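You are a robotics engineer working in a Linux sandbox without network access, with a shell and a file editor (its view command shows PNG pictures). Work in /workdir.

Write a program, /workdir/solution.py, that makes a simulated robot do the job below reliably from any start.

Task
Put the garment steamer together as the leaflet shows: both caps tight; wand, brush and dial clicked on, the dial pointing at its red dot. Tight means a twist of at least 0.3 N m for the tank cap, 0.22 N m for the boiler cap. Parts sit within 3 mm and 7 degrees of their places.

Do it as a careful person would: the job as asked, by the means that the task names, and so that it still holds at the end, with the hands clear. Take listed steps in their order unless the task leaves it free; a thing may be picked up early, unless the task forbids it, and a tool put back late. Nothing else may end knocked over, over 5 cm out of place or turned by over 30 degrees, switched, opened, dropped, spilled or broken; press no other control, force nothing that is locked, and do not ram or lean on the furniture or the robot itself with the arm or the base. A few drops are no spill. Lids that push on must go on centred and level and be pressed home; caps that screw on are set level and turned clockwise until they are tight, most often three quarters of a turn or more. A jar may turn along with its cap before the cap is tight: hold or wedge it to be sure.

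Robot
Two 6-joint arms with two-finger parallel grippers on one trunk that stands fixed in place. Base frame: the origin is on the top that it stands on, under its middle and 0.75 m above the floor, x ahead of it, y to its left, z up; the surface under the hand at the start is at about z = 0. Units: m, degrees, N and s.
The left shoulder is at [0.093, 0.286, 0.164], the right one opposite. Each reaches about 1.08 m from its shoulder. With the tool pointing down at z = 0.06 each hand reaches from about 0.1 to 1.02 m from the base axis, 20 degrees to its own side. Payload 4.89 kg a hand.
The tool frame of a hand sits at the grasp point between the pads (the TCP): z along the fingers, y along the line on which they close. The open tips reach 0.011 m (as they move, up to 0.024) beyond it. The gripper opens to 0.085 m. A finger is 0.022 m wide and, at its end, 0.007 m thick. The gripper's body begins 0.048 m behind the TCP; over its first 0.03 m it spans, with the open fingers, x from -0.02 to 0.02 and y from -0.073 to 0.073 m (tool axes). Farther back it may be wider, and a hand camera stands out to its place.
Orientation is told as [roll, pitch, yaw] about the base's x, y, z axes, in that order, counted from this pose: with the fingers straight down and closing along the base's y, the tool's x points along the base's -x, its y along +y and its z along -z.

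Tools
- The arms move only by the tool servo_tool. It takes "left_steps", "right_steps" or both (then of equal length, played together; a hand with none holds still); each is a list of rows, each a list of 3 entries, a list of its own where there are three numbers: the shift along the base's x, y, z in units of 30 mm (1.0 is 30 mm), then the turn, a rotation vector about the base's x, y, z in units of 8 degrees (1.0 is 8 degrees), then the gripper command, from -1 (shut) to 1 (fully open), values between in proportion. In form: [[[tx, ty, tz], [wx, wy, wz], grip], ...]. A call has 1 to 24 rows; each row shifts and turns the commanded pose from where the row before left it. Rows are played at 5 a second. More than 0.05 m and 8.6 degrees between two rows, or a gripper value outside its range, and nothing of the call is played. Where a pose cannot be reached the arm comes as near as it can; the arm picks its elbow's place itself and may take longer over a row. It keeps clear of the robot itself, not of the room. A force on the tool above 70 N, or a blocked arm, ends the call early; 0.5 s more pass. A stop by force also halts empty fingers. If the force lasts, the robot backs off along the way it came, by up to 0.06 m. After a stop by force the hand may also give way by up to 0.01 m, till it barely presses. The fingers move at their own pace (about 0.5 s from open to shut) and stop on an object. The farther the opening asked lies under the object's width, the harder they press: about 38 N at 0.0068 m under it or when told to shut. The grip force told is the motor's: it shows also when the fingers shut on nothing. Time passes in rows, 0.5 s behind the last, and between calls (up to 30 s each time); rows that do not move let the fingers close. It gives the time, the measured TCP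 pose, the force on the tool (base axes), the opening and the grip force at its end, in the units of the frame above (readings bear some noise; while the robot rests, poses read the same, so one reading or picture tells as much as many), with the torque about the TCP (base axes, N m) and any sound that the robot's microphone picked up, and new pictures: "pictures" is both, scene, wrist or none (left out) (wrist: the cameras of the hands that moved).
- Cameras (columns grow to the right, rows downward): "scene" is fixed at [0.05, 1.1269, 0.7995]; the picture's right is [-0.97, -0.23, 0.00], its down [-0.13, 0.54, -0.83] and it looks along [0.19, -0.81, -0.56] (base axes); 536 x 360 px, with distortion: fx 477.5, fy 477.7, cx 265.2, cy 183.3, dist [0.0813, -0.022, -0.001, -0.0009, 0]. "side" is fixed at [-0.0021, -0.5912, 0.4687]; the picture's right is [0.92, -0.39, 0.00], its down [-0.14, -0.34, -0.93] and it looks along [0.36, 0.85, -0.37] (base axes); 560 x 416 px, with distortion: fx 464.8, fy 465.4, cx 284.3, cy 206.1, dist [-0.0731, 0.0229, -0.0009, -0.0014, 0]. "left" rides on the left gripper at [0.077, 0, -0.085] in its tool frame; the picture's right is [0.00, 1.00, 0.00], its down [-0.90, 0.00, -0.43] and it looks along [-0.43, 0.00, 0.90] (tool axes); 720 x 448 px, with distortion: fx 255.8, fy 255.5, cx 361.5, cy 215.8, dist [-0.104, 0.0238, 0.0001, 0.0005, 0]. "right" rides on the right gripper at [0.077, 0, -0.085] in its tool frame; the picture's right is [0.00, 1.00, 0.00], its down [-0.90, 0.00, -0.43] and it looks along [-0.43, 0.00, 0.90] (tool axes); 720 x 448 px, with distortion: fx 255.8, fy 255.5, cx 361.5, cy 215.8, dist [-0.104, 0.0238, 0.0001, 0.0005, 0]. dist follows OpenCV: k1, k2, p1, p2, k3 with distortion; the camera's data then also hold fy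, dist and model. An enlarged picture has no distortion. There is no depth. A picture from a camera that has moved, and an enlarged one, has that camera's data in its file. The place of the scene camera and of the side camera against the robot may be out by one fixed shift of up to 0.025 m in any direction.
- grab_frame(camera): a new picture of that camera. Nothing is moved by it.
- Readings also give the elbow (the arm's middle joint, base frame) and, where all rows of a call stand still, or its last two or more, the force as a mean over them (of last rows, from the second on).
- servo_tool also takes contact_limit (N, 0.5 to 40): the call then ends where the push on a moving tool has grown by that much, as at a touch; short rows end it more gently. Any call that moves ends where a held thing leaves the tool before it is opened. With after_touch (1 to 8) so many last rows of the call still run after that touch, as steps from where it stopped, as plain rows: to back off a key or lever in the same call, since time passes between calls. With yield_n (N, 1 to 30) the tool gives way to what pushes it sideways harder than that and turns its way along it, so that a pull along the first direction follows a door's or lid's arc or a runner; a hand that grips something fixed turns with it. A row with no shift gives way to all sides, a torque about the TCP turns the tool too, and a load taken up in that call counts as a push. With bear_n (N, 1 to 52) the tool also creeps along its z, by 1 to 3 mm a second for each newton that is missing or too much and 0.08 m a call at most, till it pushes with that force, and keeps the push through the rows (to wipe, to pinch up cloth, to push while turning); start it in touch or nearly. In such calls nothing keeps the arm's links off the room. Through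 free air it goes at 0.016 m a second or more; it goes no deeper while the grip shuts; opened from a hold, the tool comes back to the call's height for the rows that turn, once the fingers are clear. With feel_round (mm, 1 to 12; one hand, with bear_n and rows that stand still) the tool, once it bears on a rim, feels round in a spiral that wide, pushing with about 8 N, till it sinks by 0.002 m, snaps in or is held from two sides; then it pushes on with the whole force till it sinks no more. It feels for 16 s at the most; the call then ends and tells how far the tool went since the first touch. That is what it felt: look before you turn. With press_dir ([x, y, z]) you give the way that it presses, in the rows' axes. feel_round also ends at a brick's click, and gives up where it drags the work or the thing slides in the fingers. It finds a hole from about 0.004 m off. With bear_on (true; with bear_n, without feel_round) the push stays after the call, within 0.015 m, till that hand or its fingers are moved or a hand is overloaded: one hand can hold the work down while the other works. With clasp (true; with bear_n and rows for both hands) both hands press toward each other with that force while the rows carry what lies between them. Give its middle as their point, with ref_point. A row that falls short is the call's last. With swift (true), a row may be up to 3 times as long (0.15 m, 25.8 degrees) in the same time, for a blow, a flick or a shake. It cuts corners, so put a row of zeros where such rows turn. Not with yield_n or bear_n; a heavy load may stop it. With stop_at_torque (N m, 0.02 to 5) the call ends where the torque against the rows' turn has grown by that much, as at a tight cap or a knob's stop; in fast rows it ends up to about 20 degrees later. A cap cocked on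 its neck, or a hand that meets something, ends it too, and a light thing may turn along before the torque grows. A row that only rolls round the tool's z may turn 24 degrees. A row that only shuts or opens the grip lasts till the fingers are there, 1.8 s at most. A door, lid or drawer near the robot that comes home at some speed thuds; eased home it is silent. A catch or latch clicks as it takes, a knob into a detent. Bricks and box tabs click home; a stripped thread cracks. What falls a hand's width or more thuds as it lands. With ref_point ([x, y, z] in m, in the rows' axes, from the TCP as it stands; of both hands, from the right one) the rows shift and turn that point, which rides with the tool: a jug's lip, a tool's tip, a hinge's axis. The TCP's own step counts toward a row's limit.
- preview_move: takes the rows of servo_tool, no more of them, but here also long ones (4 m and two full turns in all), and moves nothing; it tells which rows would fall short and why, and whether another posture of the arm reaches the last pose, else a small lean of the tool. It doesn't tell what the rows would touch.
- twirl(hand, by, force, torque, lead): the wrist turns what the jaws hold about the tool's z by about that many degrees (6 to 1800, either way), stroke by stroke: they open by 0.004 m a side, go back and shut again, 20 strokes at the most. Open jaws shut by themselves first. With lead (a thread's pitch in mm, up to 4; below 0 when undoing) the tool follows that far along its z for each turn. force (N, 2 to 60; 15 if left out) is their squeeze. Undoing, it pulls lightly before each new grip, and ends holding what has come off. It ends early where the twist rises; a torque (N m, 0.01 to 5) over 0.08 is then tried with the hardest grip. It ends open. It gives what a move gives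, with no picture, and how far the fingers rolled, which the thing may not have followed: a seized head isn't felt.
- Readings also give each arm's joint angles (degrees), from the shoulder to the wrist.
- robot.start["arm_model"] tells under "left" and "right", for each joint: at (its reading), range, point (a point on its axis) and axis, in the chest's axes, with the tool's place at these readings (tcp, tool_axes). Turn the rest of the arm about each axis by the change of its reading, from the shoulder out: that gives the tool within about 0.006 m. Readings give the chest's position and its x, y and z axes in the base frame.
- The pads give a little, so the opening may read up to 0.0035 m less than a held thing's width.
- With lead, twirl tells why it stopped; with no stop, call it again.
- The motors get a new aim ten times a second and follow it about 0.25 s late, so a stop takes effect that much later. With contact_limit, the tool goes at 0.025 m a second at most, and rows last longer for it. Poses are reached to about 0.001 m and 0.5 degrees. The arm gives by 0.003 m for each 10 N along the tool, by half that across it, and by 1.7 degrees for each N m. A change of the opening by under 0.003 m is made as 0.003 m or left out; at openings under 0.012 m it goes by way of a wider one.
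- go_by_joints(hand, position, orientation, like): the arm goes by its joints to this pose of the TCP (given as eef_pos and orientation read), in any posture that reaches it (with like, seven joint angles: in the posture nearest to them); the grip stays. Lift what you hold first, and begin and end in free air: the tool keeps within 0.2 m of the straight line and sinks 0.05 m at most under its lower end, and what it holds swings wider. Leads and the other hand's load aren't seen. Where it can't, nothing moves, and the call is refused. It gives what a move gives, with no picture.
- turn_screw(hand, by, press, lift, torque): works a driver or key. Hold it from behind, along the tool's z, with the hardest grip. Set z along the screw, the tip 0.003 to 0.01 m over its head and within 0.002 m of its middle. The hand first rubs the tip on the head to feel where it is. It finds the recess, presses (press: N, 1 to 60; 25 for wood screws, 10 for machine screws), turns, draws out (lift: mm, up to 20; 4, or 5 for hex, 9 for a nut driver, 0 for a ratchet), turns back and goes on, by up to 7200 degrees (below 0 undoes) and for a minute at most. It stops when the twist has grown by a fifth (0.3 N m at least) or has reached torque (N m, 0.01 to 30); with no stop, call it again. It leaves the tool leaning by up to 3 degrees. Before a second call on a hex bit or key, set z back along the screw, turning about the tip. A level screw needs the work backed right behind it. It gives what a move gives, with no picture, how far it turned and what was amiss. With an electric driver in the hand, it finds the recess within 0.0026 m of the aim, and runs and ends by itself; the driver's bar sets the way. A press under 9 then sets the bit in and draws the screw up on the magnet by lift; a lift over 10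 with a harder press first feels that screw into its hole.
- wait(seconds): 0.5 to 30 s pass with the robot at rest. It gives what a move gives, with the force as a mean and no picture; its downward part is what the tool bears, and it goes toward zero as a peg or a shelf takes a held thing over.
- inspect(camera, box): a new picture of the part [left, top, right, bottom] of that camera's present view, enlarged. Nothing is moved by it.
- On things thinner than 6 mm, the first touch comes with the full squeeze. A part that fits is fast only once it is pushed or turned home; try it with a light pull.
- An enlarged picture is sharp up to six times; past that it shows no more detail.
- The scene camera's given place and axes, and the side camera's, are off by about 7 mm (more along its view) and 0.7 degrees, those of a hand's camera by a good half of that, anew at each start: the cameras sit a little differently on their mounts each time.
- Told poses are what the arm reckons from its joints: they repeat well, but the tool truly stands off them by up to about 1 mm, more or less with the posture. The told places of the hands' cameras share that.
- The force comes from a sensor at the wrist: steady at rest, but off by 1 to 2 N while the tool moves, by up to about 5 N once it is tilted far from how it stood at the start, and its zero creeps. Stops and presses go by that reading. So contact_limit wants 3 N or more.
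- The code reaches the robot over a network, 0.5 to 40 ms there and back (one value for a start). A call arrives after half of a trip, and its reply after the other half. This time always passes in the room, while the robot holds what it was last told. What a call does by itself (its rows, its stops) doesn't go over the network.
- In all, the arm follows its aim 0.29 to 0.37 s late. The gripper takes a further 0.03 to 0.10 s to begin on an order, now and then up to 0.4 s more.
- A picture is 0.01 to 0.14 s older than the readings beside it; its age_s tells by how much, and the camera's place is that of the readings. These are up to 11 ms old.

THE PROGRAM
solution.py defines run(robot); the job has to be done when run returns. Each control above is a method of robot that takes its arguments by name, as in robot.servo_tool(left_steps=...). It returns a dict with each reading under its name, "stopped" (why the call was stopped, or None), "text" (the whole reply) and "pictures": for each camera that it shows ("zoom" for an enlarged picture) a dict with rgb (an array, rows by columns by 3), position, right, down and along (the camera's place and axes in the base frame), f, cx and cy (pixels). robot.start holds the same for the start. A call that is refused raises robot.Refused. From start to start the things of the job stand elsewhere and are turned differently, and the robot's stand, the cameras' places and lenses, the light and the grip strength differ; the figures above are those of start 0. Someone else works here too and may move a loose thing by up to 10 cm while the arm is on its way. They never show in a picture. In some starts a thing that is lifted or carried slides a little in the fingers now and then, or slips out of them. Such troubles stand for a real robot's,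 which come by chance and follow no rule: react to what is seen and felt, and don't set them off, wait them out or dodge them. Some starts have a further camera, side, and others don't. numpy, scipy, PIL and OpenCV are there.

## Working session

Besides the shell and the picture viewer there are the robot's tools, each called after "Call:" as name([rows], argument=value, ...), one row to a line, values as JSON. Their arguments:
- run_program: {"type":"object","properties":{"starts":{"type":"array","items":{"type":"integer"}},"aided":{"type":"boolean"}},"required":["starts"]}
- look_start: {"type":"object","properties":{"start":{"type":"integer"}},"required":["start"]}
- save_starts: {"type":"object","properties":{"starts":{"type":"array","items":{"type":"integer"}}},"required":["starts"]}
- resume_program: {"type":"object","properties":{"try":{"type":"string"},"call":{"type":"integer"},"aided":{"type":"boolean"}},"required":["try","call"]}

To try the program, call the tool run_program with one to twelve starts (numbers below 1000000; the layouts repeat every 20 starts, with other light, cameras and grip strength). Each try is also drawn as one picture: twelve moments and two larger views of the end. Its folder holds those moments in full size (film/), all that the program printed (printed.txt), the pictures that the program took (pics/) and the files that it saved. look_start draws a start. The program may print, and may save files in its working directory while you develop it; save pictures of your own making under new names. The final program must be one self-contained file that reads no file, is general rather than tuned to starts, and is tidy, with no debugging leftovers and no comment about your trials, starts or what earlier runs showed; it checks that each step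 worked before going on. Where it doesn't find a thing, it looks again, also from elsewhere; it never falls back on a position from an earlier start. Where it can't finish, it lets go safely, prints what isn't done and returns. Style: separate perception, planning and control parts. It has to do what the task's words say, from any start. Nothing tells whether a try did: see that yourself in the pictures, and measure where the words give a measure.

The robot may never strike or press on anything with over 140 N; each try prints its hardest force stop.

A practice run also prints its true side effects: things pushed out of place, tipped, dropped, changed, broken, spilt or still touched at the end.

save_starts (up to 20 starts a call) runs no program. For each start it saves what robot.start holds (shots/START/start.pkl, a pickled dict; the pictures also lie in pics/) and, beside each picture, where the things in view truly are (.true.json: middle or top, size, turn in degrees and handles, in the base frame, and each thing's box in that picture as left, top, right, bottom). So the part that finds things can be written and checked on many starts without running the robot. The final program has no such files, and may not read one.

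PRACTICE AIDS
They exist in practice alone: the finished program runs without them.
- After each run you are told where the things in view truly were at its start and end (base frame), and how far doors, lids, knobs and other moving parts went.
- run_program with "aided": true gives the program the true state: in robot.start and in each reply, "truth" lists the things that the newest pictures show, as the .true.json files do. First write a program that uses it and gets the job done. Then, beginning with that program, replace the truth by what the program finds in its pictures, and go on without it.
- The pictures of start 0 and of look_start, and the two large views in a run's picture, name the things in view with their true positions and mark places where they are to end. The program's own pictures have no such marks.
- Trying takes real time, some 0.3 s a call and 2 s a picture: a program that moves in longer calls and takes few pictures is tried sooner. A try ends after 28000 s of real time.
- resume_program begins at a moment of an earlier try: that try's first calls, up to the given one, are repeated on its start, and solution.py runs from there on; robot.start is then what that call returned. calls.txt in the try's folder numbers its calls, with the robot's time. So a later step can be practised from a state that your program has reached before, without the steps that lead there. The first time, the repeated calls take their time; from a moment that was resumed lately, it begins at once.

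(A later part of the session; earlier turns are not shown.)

Call:
run_program(starts=[131,132,133,134,135,136,137,138,139,140,141,142])

```text
start 131: the program ran to its end; ended at 477 s after 260 calls; force stops 0; side effects: none; picture: runs/044_start131/film.png
truly, at the start (base frame, m): steamer base middle [0.206, 0.009, 0.036], turned 173.0 degrees; limescale trap middle [0.245, 0.228, 0.032], turned -90.0 degrees; seal ring middle [0.224, -0.187, 0.008], turned -90.0 degrees; water tank middle [0.415, 0.2, 0.045], turned -90.0 degrees; filter cartridge middle [0.33, 0.226, 0.039], turned -90.0 degrees; boiler cap middle [0.296, -0.188, 0.022], turned -90.0 degrees; steam dial middle [0.211, 0.182, 0.012], turned -140.0 degrees; tank cap middle [0.285, 0.18, 0.02], turned -90.0 degrees; steam wand middle [0.432, -0.188, 0.072], turned -90.0 degrees; fabric brush middle [0.364, -0.188, 0.013], turned -90.0 degrees; steamer leaflet middle [0.69, 0.008, 0.3], turned -90.0 degrees; front flap middle [0.579, 0.065, 0.127], turned to 0.0 degrees (shut 0.0, open 90.0); dust flap middle [0.73, -0.103, 0.132], turned to 0.0 degrees (shut 0.0, open 60.0); front flap middle [0.57, 0.433, 0.295], turned to 0.0 degrees (shut 0.0, open 90.0); front flap middle [0.575, 0.423, 0.379], turned to 0.0 degrees (shut 0.0, open 90.0); ribbon middle [0.661, -0.175, 0.001], its own corners [[0.726, -0.146, 0.001], [0.725, -0.197, 0.001], [0.72, -0.215, 0.001], [0.728, -0.164, 0.001]], 100% lying open
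truly, at the end (base frame, m): steamer base middle [0.204, 0.007, 0.036], turned 170.0 degrees; limescale trap middle [0.187, -0.012, 0.06], turned -100.0 degrees; seal ring middle [0.186, -0.013, 0.054], turned -60.0 degrees; water tank middle [0.263, -0.004, 0.091], turned 171.0 degrees; filter cartridge middle [0.263, -0.004, 0.112], turned -98.0 degrees; boiler cap middle [0.187, -0.013, 0.075], turned -51.0 degrees; steam dial middle [0.165, 0.044, 0.059], turned 170.0 degrees; tank cap middle [0.263, -0.004, 0.137], turned -144.0 degrees; steam wand middle [0.128, -0.002, 0.118], turned 170.0 degrees; fabric brush middle [0.128, 0.002, 0.18], turned 170.0 degrees; tank tray middle [0.325, 0.2, 0.012], turned -90.0 degrees; wand tray middle [0.332, -0.188, 0.011], turned -90.0 degrees
truly, parts that move: front flap turns from 0 (shut) to 90 (open) degrees: 0 at the start, 0 to 0 on the way, 0 at the end; dust flap turns from 0 (shut) to 60 (open) degrees: 0 at the start, 0 to 0 on the way, 0 at the end; front flap turns from 0 (shut) to 90 (open) degrees: 0 at the start, 0 to 0 on the way, 0 at the end; front flap turns from 0 (shut) to 90 (open) degrees: 0 at the start, 0 to 0 on the way, 0 at the end; front flap turns from 0 (shut) to 90 (open) degrees: 0 at the start, 0 to 0 on the way, 0 at the end; front flap turns from 0 (shut) to 90 (open) degrees: 0 at the start, 0 to 0 on the way, 0 at the end; front flap turns from 0 (shut) to 90 (open) degrees: 0 at the start, 0 to 0 on the way, 0 at the end; front flap turns from 0 (shut) to 90 (open) degrees: 0 at the start, 0 to 0 on the way, 0 at the end
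477s #260 The steamer is put together.

start 132: the program ran to its end; ended at 497 s after 268 calls; force stops 0; side effects: none; picture: runs/044_start132/film.png
truly, at the start (base frame, m): steamer base middle [0.271, 0.086, 0.036], turned -101.0 degrees; limescale trap middle [0.245, 0.328, 0.032], turned -90.0 degrees; seal ring middle [0.224, -0.112, 0.008], turned -47.0 degrees; water tank middle [0.415, 0.3, 0.045], turned -90.0 degrees; filter cartridge middle [0.33, 0.326, 0.039], turned -90.0 degrees; boiler cap middle [0.289, -0.1, 0.022], turned -90.0 degrees; steam dial middle [0.211, 0.282, 0.012], turned -140.0 degrees; tank cap middle [0.285, 0.28, 0.02], turned -90.0 degrees; steam wand middle [0.425, -0.1, 0.072], turned -90.0 degrees; fabric brush middle [0.357, -0.1, 0.013], turned -90.0 degrees; front flap middle [0.575, 0.523, 0.379], turned to 0.0 degrees (shut 0.0, open 90.0); front flap middle [0.57, 0.533, 0.295], turned to 0.0 degrees (shut 0.0, open 90.0); front flap middle [0.569, 0.506, 0.462], turned to 0.0 degrees (shut 0.0, open 90.0); front flap middle [0.572, 0.537, 0.211], turned to 0.0 degrees (shut 0.0, open 90.0); front flap middle [0.569, 0.498, 0.546], turned to 0.0 degrees (shut 0.0, open 90.0); steamer leaflet middle [0.687, 0.106, 0.3], turned -91.0 degrees
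truly, at the end (base frame, m): steamer base middle [0.269, 0.083, 0.036], turned -103.0 degrees; limescale trap middle [0.288, 0.065, 0.06], turned -103.0 degrees; seal ring middle [0.287, 0.064, 0.054], turned -40.0 degrees; water tank middle [0.283, 0.142, 0.091], turned -102.0 degrees; filter cartridge middle [0.284, 0.141, 0.112], turned -90.0 degrees; boiler cap middle [0.287, 0.064, 0.075], turned 85.0 degrees; steam dial middle [0.229, 0.046, 0.059], turned -104.0 degrees; tank cap middle [0.283, 0.142, 0.137], turned 135.0 degrees; steam wand middle [0.273, 0.006, 0.118], turned -104.0 degrees; fabric brush middle [0.269, 0.007, 0.18], turned -104.0 degrees; wand tray middle [0.325, -0.1, 0.011], turned -90.0 degrees; front flap middle [0.578, 0.165, 0.127], turned to 0.0 degrees (shut 0.0, open 90.0); tank tray middle [0.325, 0.3, 0.012], turned -90.0 degrees; front flap middle [0.571, 0.166, 0.043], turned to 0.0 degrees (shut 0.0, open 90.0); steamer leaflet middle [0.687, 0.106, 0.3], turned -91.0 degrees; bagged grey top middle [0.279, -0.341, 0.033], turned -91.0 degrees
truly, parts that move: front flap turns from 0 (shut) to 90 (open) degrees: 0 at the start, 0 to 0 on the way, 0 at the end; front flap turns from 0 (shut) to 90 (open) degrees: 0 at the start, 0 to 0 on the way, 0 at the end; front flap turns from 0 (shut) to 90 (open) degrees: 0 at the start, 0 to 0 on the way, 0 at the end; front flap turns from 0 (shut) to 90 (open) degrees: 0 at the start, 0 to 0 on the way, 0 at the end; front flap turns from 0 (shut) to 90 (open) degrees: 0 at the start, 0 to 0 on the way, 0 at the end; mailer box lid turns from 0 (shut) to 112 (open) degrees: -0 at the start, -0 to -0 on the way, -0 at the end; front flap turns from 0 (shut) to 90 (open) degrees: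 0 at the start, 0 to 0 on the way, 0 at the end; front flap turns from 0 (shut) to 90 (open) degrees: 0 at the start, 0 to 0 on the way, 0 at the end
497s #268 The steamer is put together.

start 133: the program ran to its end; ended at 506 s after 264 calls; force stops 0; side effects: none; picture: runs/044_start133/film.png
truly, at the start (base frame, m): steamer base middle [0.195, 0.083, 0.036], turned 173.0 degrees; limescale trap middle [0.245, 0.328, 0.032], turned -90.0 degrees; seal ring middle [0.217, -0.067, 0.008], turned -87.0 degrees; water tank middle [0.415, 0.3, 0.045], turned -90.0 degrees; filter cartridge middle [0.33, 0.326, 0.039], turned -90.0 degrees; boiler cap middle [0.289, -0.062, 0.022], turned -87.0 degrees; steam dial middle [0.211, 0.282, 0.012], turned -140.0 degrees; tank cap middle [0.285, 0.28, 0.02], turned -90.0 degrees; steam wand middle [0.425, -0.054, 0.072], turned -87.0 degrees; fabric brush middle [0.356, -0.058, 0.013], turned -87.0 degrees; front flap middle [0.57, 0.533, 0.295], turned to 0.0 degrees (shut 0.0, open 90.0); front flap middle [0.572, 0.537, 0.211], turned to 0.0 degrees (shut 0.0, open 90.0); front flap middle [0.575, 0.523, 0.379], turned to 0.0 degrees (shut 0.0, open 90.0); steamer leaflet middle [0.69, 0.108, 0.3], turned -90.0 degrees; front flap middle [0.578, 0.54, 0.127], turned to 0.0 degrees (shut 0.0, open 90.0); front flap middle [0.569, 0.506, 0.462], turned to 0.0 degrees (shut 0.0, open 90.0)
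truly, at the end (base frame, m): steamer base middle [0.192, 0.082, 0.036], turned 170.0 degrees; limescale trap middle [0.175, 0.062, 0.06], turned -100.0 degrees; seal ring middle [0.174, 0.062, 0.054], turned -86.0 degrees; water tank middle [0.251, 0.071, 0.091], turned 171.0 degrees; filter cartridge middle [0.252, 0.071, 0.112], turned -98.0 degrees; boiler cap middle [0.174, 0.062, 0.075], turned -30.0 degrees; steam dial middle [0.153, 0.119, 0.059], turned 170.0 degrees; tank cap middle [0.251, 0.071, 0.137], turned -144.0 degrees; steam wand middle [0.115, 0.073, 0.118], turned 171.0 degrees; fabric brush middle [0.116, 0.077, 0.18], turned 171.0 degrees; wand tray middle [0.325, -0.06, 0.011], turned -87.0 degrees; tank tray middle [0.325, 0.3, 0.012], turned -90.0 degrees
truly, parts that move: front flap turns from 0 (shut) to 90 (open) degrees: 0 at the start, 0 to 0 on the way, 0 at the end; front flap turns from 0 (shut) to 90 (open) degrees: 0 at the start, 0 to 0 on the way, 0 at the end; front flap turns from 0 (shut) to 90 (open) degrees: 0 at the start, 0 to 0 on the way, 0 at the end; front flap turns from 0 (shut) to 90 (open) degrees: 0 at the start, 0 to 0 on the way, 0 at the end; front flap turns from 0 (shut) to 90 (open) degrees: 0 at the start, 0 to 0 on the way, 0 at the end; front flap turns from 0 (shut) to 90 (open) degrees: 0 at the start, 0 to 0 on the way, 0 at the end; front flap turns from 0 (shut) to 90 (open) degrees: 0 at the start, 0 to 0 on the way, 0 at the end; front flap turns from 0 (shut) to 90 (open) degrees: 0 at the start, 0 to 0 on the way, 0 at the end
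506s #264 The steamer is put together.

start 134: the program ran to its end; ended at 488 s after 271 calls; force stops 0; side effects: none; picture: runs/044_start134/film.png
truly, at the start (base frame, m): steamer base middle [0.259, 0.1, 0.036], turned 74.0 degrees; limescale trap middle [0.245, 0.328, 0.032], turned -90.0 degrees; seal ring middle [0.227, -0.09, 0.008], turned -89.0 degrees; water tank middle [0.415, 0.3, 0.045], turned -90.0 degrees; filter cartridge middle [0.33, 0.326, 0.039], turned -90.0 degrees; boiler cap middle [0.299, -0.089, 0.022], turned -89.0 degrees; steam dial middle [0.211, 0.282, 0.012], turned -140.0 degrees; tank cap middle [0.285, 0.28, 0.02], turned -90.0 degrees; steam wand middle [0.435, -0.087, 0.072], turned -89.0 degrees; fabric brush middle [0.366, -0.088, 0.013], turned -89.0 degrees; steamer leaflet middle [0.69, 0.108, 0.3], turned -90.0 degrees; front flap middle [0.57, 0.533, 0.295], turned to 0.0 degrees (shut 0.0, open 90.0); front flap middle [0.572, 0.537, 0.211], turned to 0.0 degrees (shut 0.0, open 90.0); front flap middle [0.575, 0.523, 0.379], turned to 0.0 degrees (shut 0.0, open 90.0); front flap middle [0.578, 0.54, 0.127], turned to 0.0 degrees (shut 0.0, open 90.0); dust flap middle [0.73, -0.003, 0.132], turned to 0.0 degrees (shut 0.0, open 60.0)
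truly, at the end (base frame, m): steamer base middle [0.258, 0.098, 0.036], turned 68.0 degrees; limescale trap middle [0.243, 0.119, 0.06], turned -102.0 degrees; seal ring middle [0.242, 0.119, 0.054], turned -42.0 degrees; water tank middle [0.236, 0.042, 0.091], turned 69.0 degrees; filter cartridge middle [0.237, 0.041, 0.112], turned -101.0 degrees; boiler cap middle [0.243, 0.119, 0.075], turned -29.0 degrees; steam dial middle [0.303, 0.129, 0.059], turned 69.0 degrees; tank cap middle [0.236, 0.042, 0.137], turned -51.0 degrees; steam wand middle [0.265, 0.175, 0.118], turned 69.0 degrees; fabric brush middle [0.269, 0.173, 0.18], turned 69.0 degrees; tank tray middle [0.325, 0.3, 0.012], turned -90.0 degrees; front flap middle [0.579, 0.165, 0.127], turned to 0.0 degrees (shut 0.0, open 90.0); front flap middle [0.573, 0.166, 0.043], turned to 0.0 degrees (shut 0.0, open 90.0); wand tray middle [0.335, -0.088, 0.011], turned -89.0 degrees; steamer leaflet middle [0.69, 0.108, 0.3], turned -90.0 degrees; bagged navy top middle [0.317, 0.527, 0.032], turned -88.0 degrees
truly, parts that move: front flap turns from 0 (shut) to 90 (open) degrees: 0 at the start, 0 to 0 on the way, 0 at the end; front flap turns from 0 (shut) to 90 (open) degrees: 0 at the start, 0 to 0 on the way, 0 at the end; front flap turns from 0 (shut) to 90 (open) degrees: 0 at the start, 0 to 0 on the way, 0 at the end; front flap turns from 0 (shut) to 90 (open) degrees: 0 at the start, 0 to 0 on the way, 0 at the end; dust flap turns from 0 (shut) to 60 (open) degrees: 0 at the start, 0 to 0 on the way, 0 at the end; front flap turns from 0 (shut) to 90 (open) degrees: 0 at the start, 0 to 0 on the way, 0 at the end; front flap turns from 0 (shut) to 90 (open) degrees: 0 at the start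, 0 to 0 on the way, 0 at the end; front flap turns from 0 (shut) to 90 (open) degrees: 0 at the start, 0 to 0 on the way, 0 at the end
488s #271 The steamer is put together.

start 135: the program ran to its end; ended at 496 s after 261 calls; force stops 0; side effects: none; picture: runs/044_start135/film.png
truly, at the start (base frame, m): steamer base middle [0.273, 0.082, 0.036], turned -167.0 degrees; limescale trap middle [0.245, 0.328, 0.032], turned -90.0 degrees; seal ring middle [0.221, -0.087, 0.008], turned -89.0 degrees; water tank middle [0.415, 0.3, 0.045], turned -90.0 degrees; filter cartridge middle [0.33, 0.326, 0.039], turned -90.0 degrees; boiler cap middle [0.288, -0.098, 0.022], turned 6.0 degrees; steam dial middle [0.211, 0.282, 0.012], turned -140.0 degrees; tank cap middle [0.285, 0.28, 0.02], turned -90.0 degrees; steam wand middle [0.429, -0.082, 0.072], turned -89.0 degrees; fabric brush middle [0.361, -0.084, 0.013], turned -89.0 degrees; steamer leaflet middle [0.69, 0.108, 0.3], turned -90.0 degrees; front flap middle [0.575, 0.523, 0.379], turned to 0.0 degrees (shut 0.0, open 90.0); front flap middle [0.57, 0.533, 0.295], turned to 0.0 degrees (shut 0.0, open 90.0); front flap middle [0.569, 0.506, 0.462], turned to 0.0 degrees (shut 0.0, open 90.0); front flap middle [0.572, 0.537, 0.211], turned to 0.0 degrees (shut 0.0, open 90.0); dust flap middle [0.721, 0.366, 0.3], turned to 0.0 degrees (shut 0.0, open 60.0)
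truly, at the end (base frame, m): steamer base middle [0.272, 0.079, 0.036], turned -171.0 degrees; limescale trap middle [0.262, 0.055, 0.06], turned -110.0 degrees; seal ring middle [0.262, 0.055, 0.054], turned -89.0 degrees; water tank middle [0.331, 0.089, 0.091], turned -169.0 degrees; filter cartridge middle [0.33, 0.09, 0.112], turned -98.0 degrees; boiler cap middle [0.262, 0.055, 0.075], turned 18.0 degrees; steam dial middle [0.223, 0.101, 0.059], turned -170.0 degrees; tank cap middle [0.331, 0.089, 0.137], turned -144.0 degrees; steam wand middle [0.203, 0.045, 0.118], turned -171.0 degrees; fabric brush middle [0.202, 0.05, 0.18], turned -171.0 degrees; wand tray middle [0.329, -0.085, 0.011], turned -89.0 degrees; tank tray middle [0.325, 0.3, 0.012], turned -90.0 degrees; front flap middle [0.579, 0.165, 0.127], turned to 0.0 degrees (shut 0.0, open 90.0)
truly, parts that move: front flap turns from 0 (shut) to 90 (open) degrees: 0 at the start, 0 to 0 on the way, 0 at the end; front flap turns from 0 (shut) to 90 (open) degrees: 0 at the start, 0 to 0 on the way, 0 at the end; front flap turns from 0 (shut) to 90 (open) degrees: 0 at the start, 0 to 0 on the way, 0 at the end; front flap turns from 0 (shut) to 90 (open) degrees: 0 at the start, 0 to 0 on the way, 0 at the end; dust flap turns from 0 (shut) to 60 (open) degrees: 0 at the start, 0 to 0 on the way, 0 at the end; front flap turns from 0 (shut) to 90 (open) degrees: 0 at the start, 0 to 0 on the way, 0 at the end; front flap turns from 0 (shut) to 90 (open) degrees: 0 at the start, 0 to 0 on the way, 0 at the end; front flap turns from 0 (shut) to 90 (open) degrees: 0 at the start, 0 to 0 on the way, 0 at the end
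496s #261 The steamer is put together.

start 136: the program ran to its end; ended at 593 s after 313 calls; force stops 0; side effects: none; picture: runs/044_start136/film.png
truly, at the start (base frame, m): steamer base middle [0.234, 0.106, 0.036], turned -76.0 degrees; limescale trap middle [0.245, 0.328, 0.032], turned -90.0 degrees; seal ring middle [0.217, -0.1, 0.008], turned -90.0 degrees; water tank middle [0.415, 0.3, 0.045], turned -90.0 degrees; filter cartridge middle [0.33, 0.326, 0.039], turned -90.0 degrees; boiler cap middle [0.289, -0.1, 0.022], turned -90.0 degrees; steam dial middle [0.211, 0.282, 0.012], turned -140.0 degrees; tank cap middle [0.285, 0.28, 0.02], turned -90.0 degrees; steam wand middle [0.425, -0.1, 0.072], turned -90.0 degrees; fabric brush middle [0.357, -0.1, 0.013], turned -90.0 degrees; front flap middle [0.57, 0.533, 0.295], turned to 0.0 degrees (shut 0.0, open 90.0); front flap middle [0.572, 0.537, 0.211], turned to 0.0 degrees (shut 0.0, open 90.0); front flap middle [0.575, 0.523, 0.379], turned to 0.0 degrees (shut 0.0, open 90.0); front flap middle [0.578, 0.54, 0.127], turned to 0.0 degrees (shut 0.0, open 90.0); steamer leaflet middle [0.682, 0.108, 0.3], turned -90.0 degrees; front flap middle [0.569, 0.506, 0.462], turned to 0.0 degrees (shut 0.0, open 90.0)
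truly, at the end (base frame, m): steamer base middle [0.233, 0.105, 0.036], turned -80.0 degrees; limescale trap middle [0.257, 0.095, 0.06], turned -100.0 degrees; seal ring middle [0.257, 0.096, 0.054], turned -60.0 degrees; water tank middle [0.222, 0.164, 0.091], turned -79.0 degrees; filter cartridge middle [0.221, 0.164, 0.112], turned -102.0 degrees; boiler cap middle [0.257, 0.095, 0.075], turned 73.0 degrees; steam dial middle [0.212, 0.055, 0.059], turned -80.0 degrees; tank cap middle [0.222, 0.164, 0.137], turned -135.0 degrees; steam wand middle [0.268, 0.036, 0.118], turned -79.0 degrees; fabric brush middle [0.264, 0.035, 0.18], turned -79.0 degrees; wand tray middle [0.325, -0.1, 0.011], turned -90.0 degrees; front flap middle [0.572, 0.164, 0.127], turned to 0.0 degrees (shut 0.0, open 90.0); tank tray middle [0.325, 0.3, 0.012], turned -90.0 degrees; front flap middle [0.565, 0.166, 0.043], turned to 0.0 degrees (shut 0.0, open 90.0); steamer leaflet middle [0.682, 0.108, 0.3], turned -90.0 degrees
truly, parts that move: front flap turns from 0 (shut) to 90 (open) degrees: 0 at the start, 0 to 0 on the way, 0 at the end; front flap turns from 0 (shut) to 90 (open) degrees: 0 at the start, 0 to 0 on the way, 0 at the end; front flap turns from 0 (shut) to 90 (open) degrees: 0 at the start, 0 to 0 on the way, 0 at the end; front flap turns from 0 (shut) to 90 (open) degrees: 0 at the start, 0 to 0 on the way, 0 at the end; front flap turns from 0 (shut) to 90 (open) degrees: 0 at the start, 0 to 0 on the way, 0 at the end; front flap turns from 0 (shut) to 90 (open) degrees: 0 at the start, 0 to 0 on the way, 0 at the end; front flap turns from 0 (shut) to 90 (open) degrees: 0 at the start, 0 to 0 on the way, 0 at the end; front flap turns from 0 (shut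) to 90 (open) degrees: 0 at the start, 0 to 0 on the way, 0 at the end
102s #67 seal ring: stopped in row 4 (right hand): the held thing left the tool; the commanded pose is now the measured one
519s #274 brush: stopped in row 7 (right hand): the held thing left the tool; the commanded pose is now the measured one
593s #313 The steamer is put together.

start 137: the program ran to its end; ended at 484 s after 261 calls; force stops 0; side effects: none; picture: runs/044_start137/film.png
truly, at the start (base frame, m): steamer base middle [0.263, 0.032, 0.036], turned 173.0 degrees; limescale trap middle [0.245, 0.278, 0.032], turned -90.0 degrees; seal ring middle [0.224, -0.135, 0.008], turned -90.0 degrees; water tank middle [0.415, 0.25, 0.045], turned -90.0 degrees; filter cartridge middle [0.33, 0.276, 0.039], turned -90.0 degrees; boiler cap middle [0.296, -0.135, 0.022], turned -90.0 degrees; steam dial middle [0.211, 0.232, 0.012], turned -140.0 degrees; tank cap middle [0.285, 0.23, 0.02], turned -90.0 degrees; steam wand middle [0.432, -0.134, 0.072], turned -90.0 degrees; fabric brush middle [0.364, -0.135, 0.013], turned -90.0 degrees; steamer leaflet middle [0.681, 0.056, 0.3], turned -90.0 degrees; front flap middle [0.57, 0.483, 0.295], turned to 0.0 degrees (shut 0.0, open 90.0); front flap middle [0.575, 0.473, 0.379], turned to 0.0 degrees (shut 0.0, open 90.0); front flap middle [0.57, 0.112, 0.127], turned to 0.0 degrees (shut 0.0, open 90.0); front flap middle [0.572, 0.487, 0.211], turned to 0.0 degrees (shut 0.0, open 90.0); front flap middle [0.569, 0.456, 0.462], turned to 0.0 degrees (shut 0.0, open 90.0)
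truly, at the end (base frame, m): steamer base middle [0.261, 0.03, 0.036], turned 169.0 degrees; limescale trap middle [0.243, 0.01, 0.06], turned -111.0 degrees; seal ring middle [0.243, 0.011, 0.054], turned -81.0 degrees; water tank middle [0.32, 0.019, 0.091], turned 170.0 degrees; filter cartridge middle [0.319, 0.019, 0.112], turned -100.0 degrees; boiler cap middle [0.243, 0.011, 0.075], turned -51.0 degrees; steam dial middle [0.222, 0.068, 0.059], turned 170.0 degrees; tank cap middle [0.32, 0.019, 0.137], turned -145.0 degrees; steam wand middle [0.184, 0.022, 0.118], turned 169.0 degrees; fabric brush middle [0.185, 0.026, 0.18], turned 169.0 degrees; wand tray middle [0.332, -0.135, 0.011], turned -90.0 degrees; tank tray middle [0.325, 0.25, 0.012], turned -90.0 degrees; front flap middle [0.57, 0.112, 0.127], turned to 0.0 degrees (shut 0.0, open 90.0)
truly, parts that move: front flap turns from 0 (shut) to 90 (open) degrees: 0 at the start, 0 to 0 on the way, 0 at the end; front flap turns from 0 (shut) to 90 (open) degrees: 0 at the start, 0 to 0 on the way, 0 at the end; front flap turns from 0 (shut) to 90 (open) degrees: 0 at the start, 0 to 0 on the way, 0 at the end; front flap turns from 0 (shut) to 90 (open) degrees: 0 at the start, 0 to 0 on the way, 0 at the end; front flap turns from 0 (shut) to 90 (open) degrees: 0 at the start, 0 to 0 on the way, 0 at the end; dust flap turns from 0 (shut) to 60 (open) degrees: 0 at the start, 0 to 0 on the way, 0 at the end; front flap turns from 0 (shut) to 90 (open) degrees: 0 at the start, 0 to 0 on the way, 0 at the end; front flap turns from 0 (shut) to 90 (open) degrees: 0 at the start, 0 to 0 on the way, 0 at the end
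484s #261 The steamer is put together.

start 138: the program ran to its end; ended at 202 s after 154 calls; force stops 0; side effects: none; picture: runs/044_start138/film.png
truly, at the start (base frame, m): steamer base middle [0.311, 0.165, 0.036], turned -172.0 degrees; limescale trap middle [0.245, 0.328, 0.032], turned -90.0 degrees; seal ring middle [0.279, -0.052, 0.009], turned -30.0 degrees; water tank middle [0.415, 0.3, 0.045], turned -90.0 degrees; filter cartridge middle [0.33, 0.326, 0.039], turned -90.0 degrees; boiler cap middle [0.288, -0.12, 0.022], turned 0.0 degrees; steam dial middle [0.211, 0.282, 0.012], turned -140.0 degrees; tank cap middle [0.285, 0.28, 0.02], turned -90.0 degrees; steam wand middle [0.425, -0.1, 0.072], turned -90.0 degrees; fabric brush middle [0.357, -0.1, 0.013], turned -90.0 degrees; front flap middle [0.57, 0.533, 0.295], turned to 0.0 degrees (shut 0.0, open 90.0); front flap middle [0.575, 0.523, 0.379], turned to 0.0 degrees (shut 0.0, open 90.0); front flap middle [0.572, 0.537, 0.211], turned to 0.0 degrees (shut 0.0, open 90.0); front flap middle [0.579, 0.165, 0.127], turned to 0.0 degrees (shut 0.0, open 90.0); steamer leaflet middle [0.69, 0.108, 0.3], turned -90.0 degrees; mailer box lid middle [0.718, 0.533, 0.334], turned to -0.0 degrees (shut 0.0, open 112.0)
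truly, at the end (base frame, m): steamer base middle [0.311, 0.165, 0.036], turned -172.0 degrees; limescale trap middle [0.3, 0.141, 0.06], turned -102.0 degrees; seal ring middle [0.278, -0.056, 0.009], turned -29.0 degrees; water tank middle [0.415, 0.3, 0.045], turned -90.0 degrees; filter cartridge middle [0.33, 0.326, 0.039], turned -90.0 degrees; boiler cap middle [0.29, -0.129, 0.022], turned -1.0 degrees; steam dial middle [0.211, 0.282, 0.012], turned -140.0 degrees; tank cap middle [0.285, 0.28, 0.02], turned -90.0 degrees; steam wand middle [0.425, -0.101, 0.072], turned -89.0 degrees; fabric brush middle [0.36, -0.103, 0.013], turned -92.0 degrees; wand tray middle [0.325, -0.103, 0.011], turned -89.0 degrees; bagged black top middle [0.307, -0.334, 0.014], turned -92.0 degrees; bagged grey top middle [0.279, -0.341, 0.033], turned -91.0 degrees; bagged light blue top middle [0.279, -0.372, 0.048], turned -88.0 degrees; bagged rainbow top middle [0.335, -0.412, 0.065], turned -93.0 degrees; front flap middle [0.579, 0.165, 0.127], turned to 0.0 degrees (shut 0.0, open 90.0)
truly, parts that move: front flap turns from 0 (shut) to 90 (open) degrees: 0 at the start, 0 to 0 on the way, 0 at the end; front flap turns from 0 (shut) to 90 (open) degrees: 0 at the start, 0 to 0 on the way, 0 at the end; front flap turns from 0 (shut) to 90 (open) degrees: 0 at the start, 0 to 0 on the way, 0 at the end; front flap turns from 0 (shut) to 90 (open) degrees: 0 at the start, 0 to 0 on the way, 0 at the end; mailer box lid turns from 0 (shut) to 112 (open) degrees: -0 at the start, -0 to -0 on the way, -0 at the end; front flap turns from 0 (shut) to 90 (open) degrees: 0 at the start, 0 to 0 on the way, 0 at the end; front flap turns from 0 (shut) to 90 (open) degrees: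 0 at the start, 0 to 0 on the way, 0 at the end; dust flap turns from 0 (shut) to 60 (open) degrees: 0 at the start, 0 to 0 on the way, 0 at the end
100s #67 seal ring: it is stuck fast where it lies
120s #84 seal ring: it is stuck fast where it lies
140s #101 seal ring: it is stuck fast where it lies
159s #118 seal ring: it is stuck fast where it lies
178s #135 seal ring: it is stuck fast where it lies
199s #152 seal ring: it is stuck fast where it lies
201s #153 Stopped: gave up on the seal ring
202s #154 Not done: seal ring, boiler cap, dial, water tank, filter, tank cap, wand, brush

start 139: the program ran to its end; ended at 565 s after 296 calls; force stops 0; side effects: none; picture: runs/044_start139/film.png
truly, at the start (base frame, m): steamer base middle [0.317, 0.107, 0.036], turned 154.0 degrees; limescale trap middle [0.245, 0.328, 0.032], turned -90.0 degrees; seal ring middle [0.223, -0.084, 0.008], turned -87.0 degrees; water tank middle [0.415, 0.3, 0.045], turned -90.0 degrees; filter cartridge middle [0.33, 0.326, 0.039], turned -90.0 degrees; boiler cap middle [0.295, -0.081, 0.022], turned -87.0 degrees; steam dial middle [0.211, 0.282, 0.012], turned -140.0 degrees; tank cap middle [0.285, 0.28, 0.02], turned -90.0 degrees; steam wand middle [0.431, -0.074, 0.072], turned -87.0 degrees; fabric brush middle [0.363, -0.077, 0.013], turned -87.0 degrees; front flap middle [0.575, 0.523, 0.379], turned to 0.0 degrees (shut 0.0, open 90.0); front flap middle [0.57, 0.533, 0.295], turned to 0.0 degrees (shut 0.0, open 90.0); front flap middle [0.569, 0.506, 0.462], turned to 0.0 degrees (shut 0.0, open 90.0); steamer leaflet middle [0.69, 0.108, 0.3], turned -90.0 degrees; front flap middle [0.572, 0.537, 0.211], turned to 0.0 degrees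 (shut 0.0, open 90.0); front flap middle [0.579, 0.165, 0.127], turned to 0.0 degrees (shut 0.0, open 90.0)
truly, at the end (base frame, m): steamer base middle [0.315, 0.105, 0.036], turned 152.0 degrees; limescale trap middle [0.293, 0.094, 0.06], turned -108.0 degrees; seal ring middle [0.293, 0.092, 0.054], turned -105.0 degrees; water tank middle [0.369, 0.078, 0.091], turned 153.0 degrees; filter cartridge middle [0.368, 0.079, 0.112], turned -108.0 degrees; boiler cap middle [0.293, 0.093, 0.075], turned -63.0 degrees; steam dial middle [0.29, 0.153, 0.059], turned 152.0 degrees; tank cap middle [0.369, 0.078, 0.137], turned -143.0 degrees; steam wand middle [0.24, 0.12, 0.118], turned 152.0 degrees; fabric brush middle [0.242, 0.124, 0.18], turned 152.0 degrees; tank tray middle [0.325, 0.3, 0.012], turned -90.0 degrees; wand tray middle [0.331, -0.079, 0.011], turned -87.0 degrees; front flap middle [0.579, 0.165, 0.127], turned to 0.0 degrees (shut 0.0, open 90.0); front flap middle [0.573, 0.166, 0.043], turned to 0.0 degrees (shut 0.0, open 90.0); steamer leaflet middle [0.69, 0.108, 0.3], turned -90.0 degrees
truly, parts that move: front flap turns from 0 (shut) to 90 (open) degrees: 0 at the start, 0 to 0 on the way, 0 at the end; front flap turns from 0 (shut) to 90 (open) degrees: 0 at the start, 0 to 0 on the way, 0 at the end; front flap turns from 0 (shut) to 90 (open) degrees: 0 at the start, 0 to 0 on the way, 0 at the end; front flap turns from 0 (shut) to 90 (open) degrees: 0 at the start, 0 to 0 on the way, 0 at the end; front flap turns from 0 (shut) to 90 (open) degrees: 0 at the start, 0 to 0 on the way, 0 at the end; front flap turns from 0 (shut) to 90 (open) degrees: 0 at the start, 0 to 0 on the way, 0 at the end; front flap turns from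 0 (shut) to 90 (open) degrees: 0 at the start, 0 to 0 on the way, 0 at the end; mailer box lid turns from 0 (shut) to 112 (open) degrees: -0 at the start, -0 to -0 on the way, -0 at the end
264s #142 water tank: stopped in row 6 (right hand): the held thing left the tool; the commanded pose is now the measured one
565s #296 The steamer is put together.

start 140: the program ran to its end; ended at 503 s after 261 calls; force stops 0; side effects: none; picture: runs/044_start140/film.png
truly, at the start (base frame, m): steamer base middle [0.32, 0.087, 0.036], turned 159.0 degrees; limescale trap middle [0.245, 0.328, 0.032], turned -90.0 degrees; seal ring middle [0.219, -0.068, 0.008], turned -91.0 degrees; water tank middle [0.415, 0.3, 0.045], turned -90.0 degrees; filter cartridge middle [0.33, 0.326, 0.039], turned -90.0 degrees; boiler cap middle [0.287, -0.051, 0.022], turned 80.0 degrees; steam dial middle [0.211, 0.282, 0.012], turned -140.0 degrees; tank cap middle [0.285, 0.28, 0.02], turned -90.0 degrees; steam wand middle [0.427, -0.07, 0.072], turned -91.0 degrees; fabric brush middle [0.359, -0.069, 0.013], turned -91.0 degrees; front flap middle [0.57, 0.533, 0.295], turned to 0.0 degrees (shut 0.0, open 90.0); front flap middle [0.572, 0.537, 0.211], turned to 0.0 degrees (shut 0.0, open 90.0); front flap middle [0.575, 0.523, 0.379], turned to 0.0 degrees (shut 0.0, open 90.0); front flap middle [0.578, 0.54, 0.127], turned to 0.0 degrees (shut 0.0, open 90.0); front flap middle [0.569, 0.506, 0.462], turned to 0.0 degrees (shut 0.0, open 90.0); steamer leaflet middle [0.69, 0.108, 0.3], turned -90.0 degrees
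truly, at the end (base frame, m): steamer base middle [0.321, 0.086, 0.036], turned 154.0 degrees; limescale trap middle [0.299, 0.071, 0.06], turned -106.0 degrees; seal ring middle [0.299, 0.072, 0.054], turned -107.0 degrees; water tank middle [0.375, 0.059, 0.091], turned 155.0 degrees; filter cartridge middle [0.375, 0.058, 0.112], turned -104.0 degrees; boiler cap middle [0.299, 0.072, 0.075], turned 68.0 degrees; steam dial middle [0.294, 0.132, 0.059], turned 154.0 degrees; tank cap middle [0.375, 0.059, 0.137], turned -143.0 degrees; steam wand middle [0.245, 0.099, 0.118], turned 154.0 degrees; fabric brush middle [0.247, 0.103, 0.18], turned 154.0 degrees; wand tray middle [0.327, -0.069, 0.011], turned -91.0 degrees; tank tray middle [0.325, 0.3, 0.012], turned -90.0 degrees; front flap middle [0.579, 0.165, 0.127], turned to 0.0 degrees (shut 0.0, open 90.0); front flap middle [0.573, 0.166, 0.043], turned to 0.0 degrees (shut 0.0, open 90.0); steamer leaflet middle [0.69, 0.108, 0.3], turned -90.0 degrees
truly, parts that move: front flap turns from 0 (shut) to 90 (open) degrees: 0 at the start, 0 to 0 on the way, 0 at the end; front flap turns from 0 (shut) to 90 (open) degrees: 0 at the start, 0 to 0 on the way, 0 at the end; front flap turns from 0 (shut) to 90 (open) degrees: 0 at the start, 0 to 0 on the way, 0 at the end; front flap turns from 0 (shut) to 90 (open) degrees: 0 at the start, 0 to 0 on the way, 0 at the end; front flap turns from 0 (shut) to 90 (open) degrees: 0 at the start, 0 to 0 on the way, 0 at the end; front flap turns from 0 (shut) to 90 (open) degrees: 0 at the start, 0 to 0 on the way, 0 at the end; front flap turns from 0 (shut) to 90 (open) degrees: 0 at the start, 0 to 0 on the way, 0 at the end; front flap turns from 0 (shut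) to 90 (open) degrees: 0 at the start, 0 to 0 on the way, 0 at the end
503s #261 The steamer is put together.

start 141: the program ran to its end; ended at 421 s after 208 calls; force stops 0; side effects: none; picture: runs/044_start141/film.png
truly, at the start (base frame, m): steamer base middle [0.322, 0.104, 0.036], turned 71.0 degrees; limescale trap middle [0.245, 0.328, 0.032], turned -90.0 degrees; seal ring middle [0.221, -0.084, 0.008], turned -92.0 degrees; water tank middle [0.415, 0.3, 0.045], turned -90.0 degrees; filter cartridge middle [0.33, 0.326, 0.039], turned -90.0 degrees; boiler cap middle [0.293, -0.086, 0.022], turned -92.0 degrees; steam dial middle [0.211, 0.282, 0.012], turned -140.0 degrees; tank cap middle [0.285, 0.28, 0.02], turned -90.0 degrees; steam wand middle [0.429, -0.09, 0.072], turned -92.0 degrees; fabric brush middle [0.361, -0.088, 0.013], turned -92.0 degrees; front flap middle [0.575, 0.523, 0.379], turned to 0.0 degrees (shut 0.0, open 90.0); front flap middle [0.57, 0.533, 0.295], turned to 0.0 degrees (shut 0.0, open 90.0); front flap middle [0.569, 0.506, 0.462], turned to 0.0 degrees (shut 0.0, open 90.0); front flap middle [0.572, 0.537, 0.211], turned to 0.0 degrees (shut 0.0, open 90.0); front flap middle [0.569, 0.498, 0.546], turned to 0.0 degrees (shut 0.0, open 90.0); mailer box lid middle [0.718, 0.533, 0.334], turned to -0.0 degrees (shut 0.0, open 112.0)
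truly, at the end (base frame, m): steamer base middle [0.322, 0.104, 0.036], turned 71.0 degrees; limescale trap middle [0.305, 0.126, 0.06], turned -91.0 degrees; seal ring middle [0.307, 0.128, 0.071], turned -30.0 degrees; water tank middle [0.415, 0.3, 0.045], turned -90.0 degrees; filter cartridge middle [0.33, 0.326, 0.039], turned -90.0 degrees; boiler cap middle [0.293, -0.086, 0.022], turned -92.0 degrees; steam dial middle [0.211, 0.282, 0.012], turned -140.0 degrees; tank cap middle [0.285, 0.28, 0.02], turned -90.0 degrees; steam wand middle [0.429, -0.09, 0.072], turned -92.0 degrees; fabric brush middle [0.361, -0.088, 0.013], turned -92.0 degrees; tank tray middle [0.325, 0.3, 0.012], turned -90.0 degrees; wand tray middle [0.329, -0.087, 0.011], turned -92.0 degrees; front flap middle [0.579, 0.165, 0.127], turned to 0.0 degrees (shut 0.0, open 90.0); front flap middle [0.573, 0.166, 0.043], turned to 0.0 degrees (shut 0.0, open 90.0); steamer leaflet middle [0.69, 0.108, 0.3], turned -90.0 degrees; bagged navy top middle [0.317, 0.527, 0.032], turned -88.0 degrees
truly, parts that move: front flap turns from 0 (shut) to 90 (open) degrees: 0 at the start, 0 to 0 on the way, 0 at the end; front flap turns from 0 (shut) to 90 (open) degrees: 0 at the start, 0 to 0 on the way, 0 at the end; front flap turns from 0 (shut) to 90 (open) degrees: 0 at the start, 0 to 0 on the way, 0 at the end; front flap turns from 0 (shut) to 90 (open) degrees: 0 at the start, 0 to 0 on the way, 0 at the end; front flap turns from 0 (shut) to 90 (open) degrees: 0 at the start, 0 to 0 on the way, 0 at the end; mailer box lid turns from 0 (shut) to 112 (open) degrees: -0 at the start, -0 to -0 on the way, -0 at the end; front flap turns from 0 (shut) to 90 (open) degrees: 0 at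 the start, 0 to 0 on the way, 0 at the end; front flap turns from 0 (shut) to 90 (open) degrees: 0 at the start, 0 to 0 on the way, 0 at the end
112s #75 seal ring: stopped in row 5 (right hand): the held thing left the tool; the commanded pose is now the measured one
175s #100 seal ring: stopped in row 6 (right hand): the held thing left the tool; the commanded pose is now the measured one
244s #134 seal ring: stopped in row 5 (right hand): the held thing left the tool; the commanded pose is now the measured one
303s #158 seal ring: stopped in row 6 (right hand): the held thing left the tool; the commanded pose is now the measured one
362s #182 seal ring: stopped in row 6 (right hand): the held thing left the tool; the commanded pose is now the measured one
417s #206 seal ring: stopped in row 6 (right hand): the held thing left the tool; the commanded pose is now the measured one
420s #207 Stopped: gave up on the seal ring
421s #208 Not done: seal ring, boiler cap, dial, water tank, filter, tank cap, wand, brush

start 142: the program ran to its end; ended at 476 s after 263 calls; force stops 0; side effects: none; picture: runs/044_start142/film.png
truly, at the start (base frame, m): steamer base middle [0.294, 0.108, 0.036], turned -108.0 degrees; limescale trap middle [0.245, 0.328, 0.032], turned -90.0 degrees; seal ring middle [0.217, -0.1, 0.008], turned -90.0 degrees; water tank middle [0.415, 0.3, 0.045], turned -90.0 degrees; filter cartridge middle [0.33, 0.326, 0.039], turned -90.0 degrees; boiler cap middle [0.289, -0.1, 0.022], turned -90.0 degrees; steam dial middle [0.211, 0.282, 0.012], turned -140.0 degrees; tank cap middle [0.285, 0.28, 0.02], turned -90.0 degrees; steam wand middle [0.425, -0.1, 0.072], turned -90.0 degrees; fabric brush middle [0.357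, -0.1, 0.013], turned -90.0 degrees; front flap middle [0.57, 0.533, 0.295], turned to 0.0 degrees (shut 0.0, open 90.0); front flap middle [0.575, 0.523, 0.379], turned to 0.0 degrees (shut 0.0, open 90.0); front flap middle [0.572, 0.537, 0.211], turned to 0.0 degrees (shut 0.0, open 90.0); front flap middle [0.569, 0.506, 0.462], turned to 0.0 degrees (shut 0.0, open 90.0); front flap middle [0.578, 0.54, 0.127], turned to 0.0 degrees (shut 0.0, open 90.0); steamer leaflet middle [0.69, 0.108, 0.3], turned -90.0 degrees
truly, at the end (base frame, m): steamer base middle [0.29, 0.108, 0.036], turned -114.0 degrees; limescale trap middle [0.304, 0.087, 0.06], turned -118.0 degrees; seal ring middle [0.305, 0.087, 0.054], turned -74.0 degrees; water tank middle [0.314, 0.163, 0.091], turned -113.0 degrees; filter cartridge middle [0.314, 0.162, 0.112], turned -103.0 degrees; boiler cap middle [0.305, 0.086, 0.075], turned -42.0 degrees; steam dial middle [0.245, 0.079, 0.059], turned -114.0 degrees; tank cap middle [0.314, 0.163, 0.137], turned -136.0 degrees; steam wand middle [0.28, 0.031, 0.118], turned -114.0 degrees; fabric brush middle [0.276, 0.033, 0.18], turned -114.0 degrees; wand tray middle [0.325, -0.1, 0.011], turned -90.0 degrees; front flap middle [0.579, 0.165, 0.127], turned to 0.0 degrees (shut 0.0, open 90.0); tank tray middle [0.325, 0.3, 0.012], turned -90.0 degrees; front flap middle [0.573, 0.166, 0.043], turned to 0.0 degrees (shut 0.0, open 90.0); steamer leaflet middle [0.69, 0.108, 0.3], turned -90.0 degrees; bagged grey top middle [0.279, -0.341, 0.033], turned -91.0 degrees
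truly, parts that move: front flap turns from 0 (shut) to 90 (open) degrees: 0 at the start, 0 to 0 on the way, 0 at the end; front flap turns from 0 (shut) to 90 (open) degrees: 0 at the start, 0 to 0 on the way, 0 at the end; front flap turns from 0 (shut) to 90 (open) degrees: 0 at the start, 0 to 0 on the way, 0 at the end; front flap turns from 0 (shut) to 90 (open) degrees: 0 at the start, 0 to 0 on the way, 0 at the end; front flap turns from 0 (shut) to 90 (open) degrees: 0 at the start, 0 to 0 on the way, 0 at the end; front flap turns from 0 (shut) to 90 (open) degrees: 0 at the start, 0 to 0 on the way, 0 at the end; front flap turns from 0 (shut) to 90 (open) degrees: 0 at the start, 0 to 0 on the way, 0 at the end; front flap turns from 0 (shut) to 90 (open) degrees: 0 at the start, 0 to 0 on the way, 0 at the end
476s #263 The steamer is put together.
```

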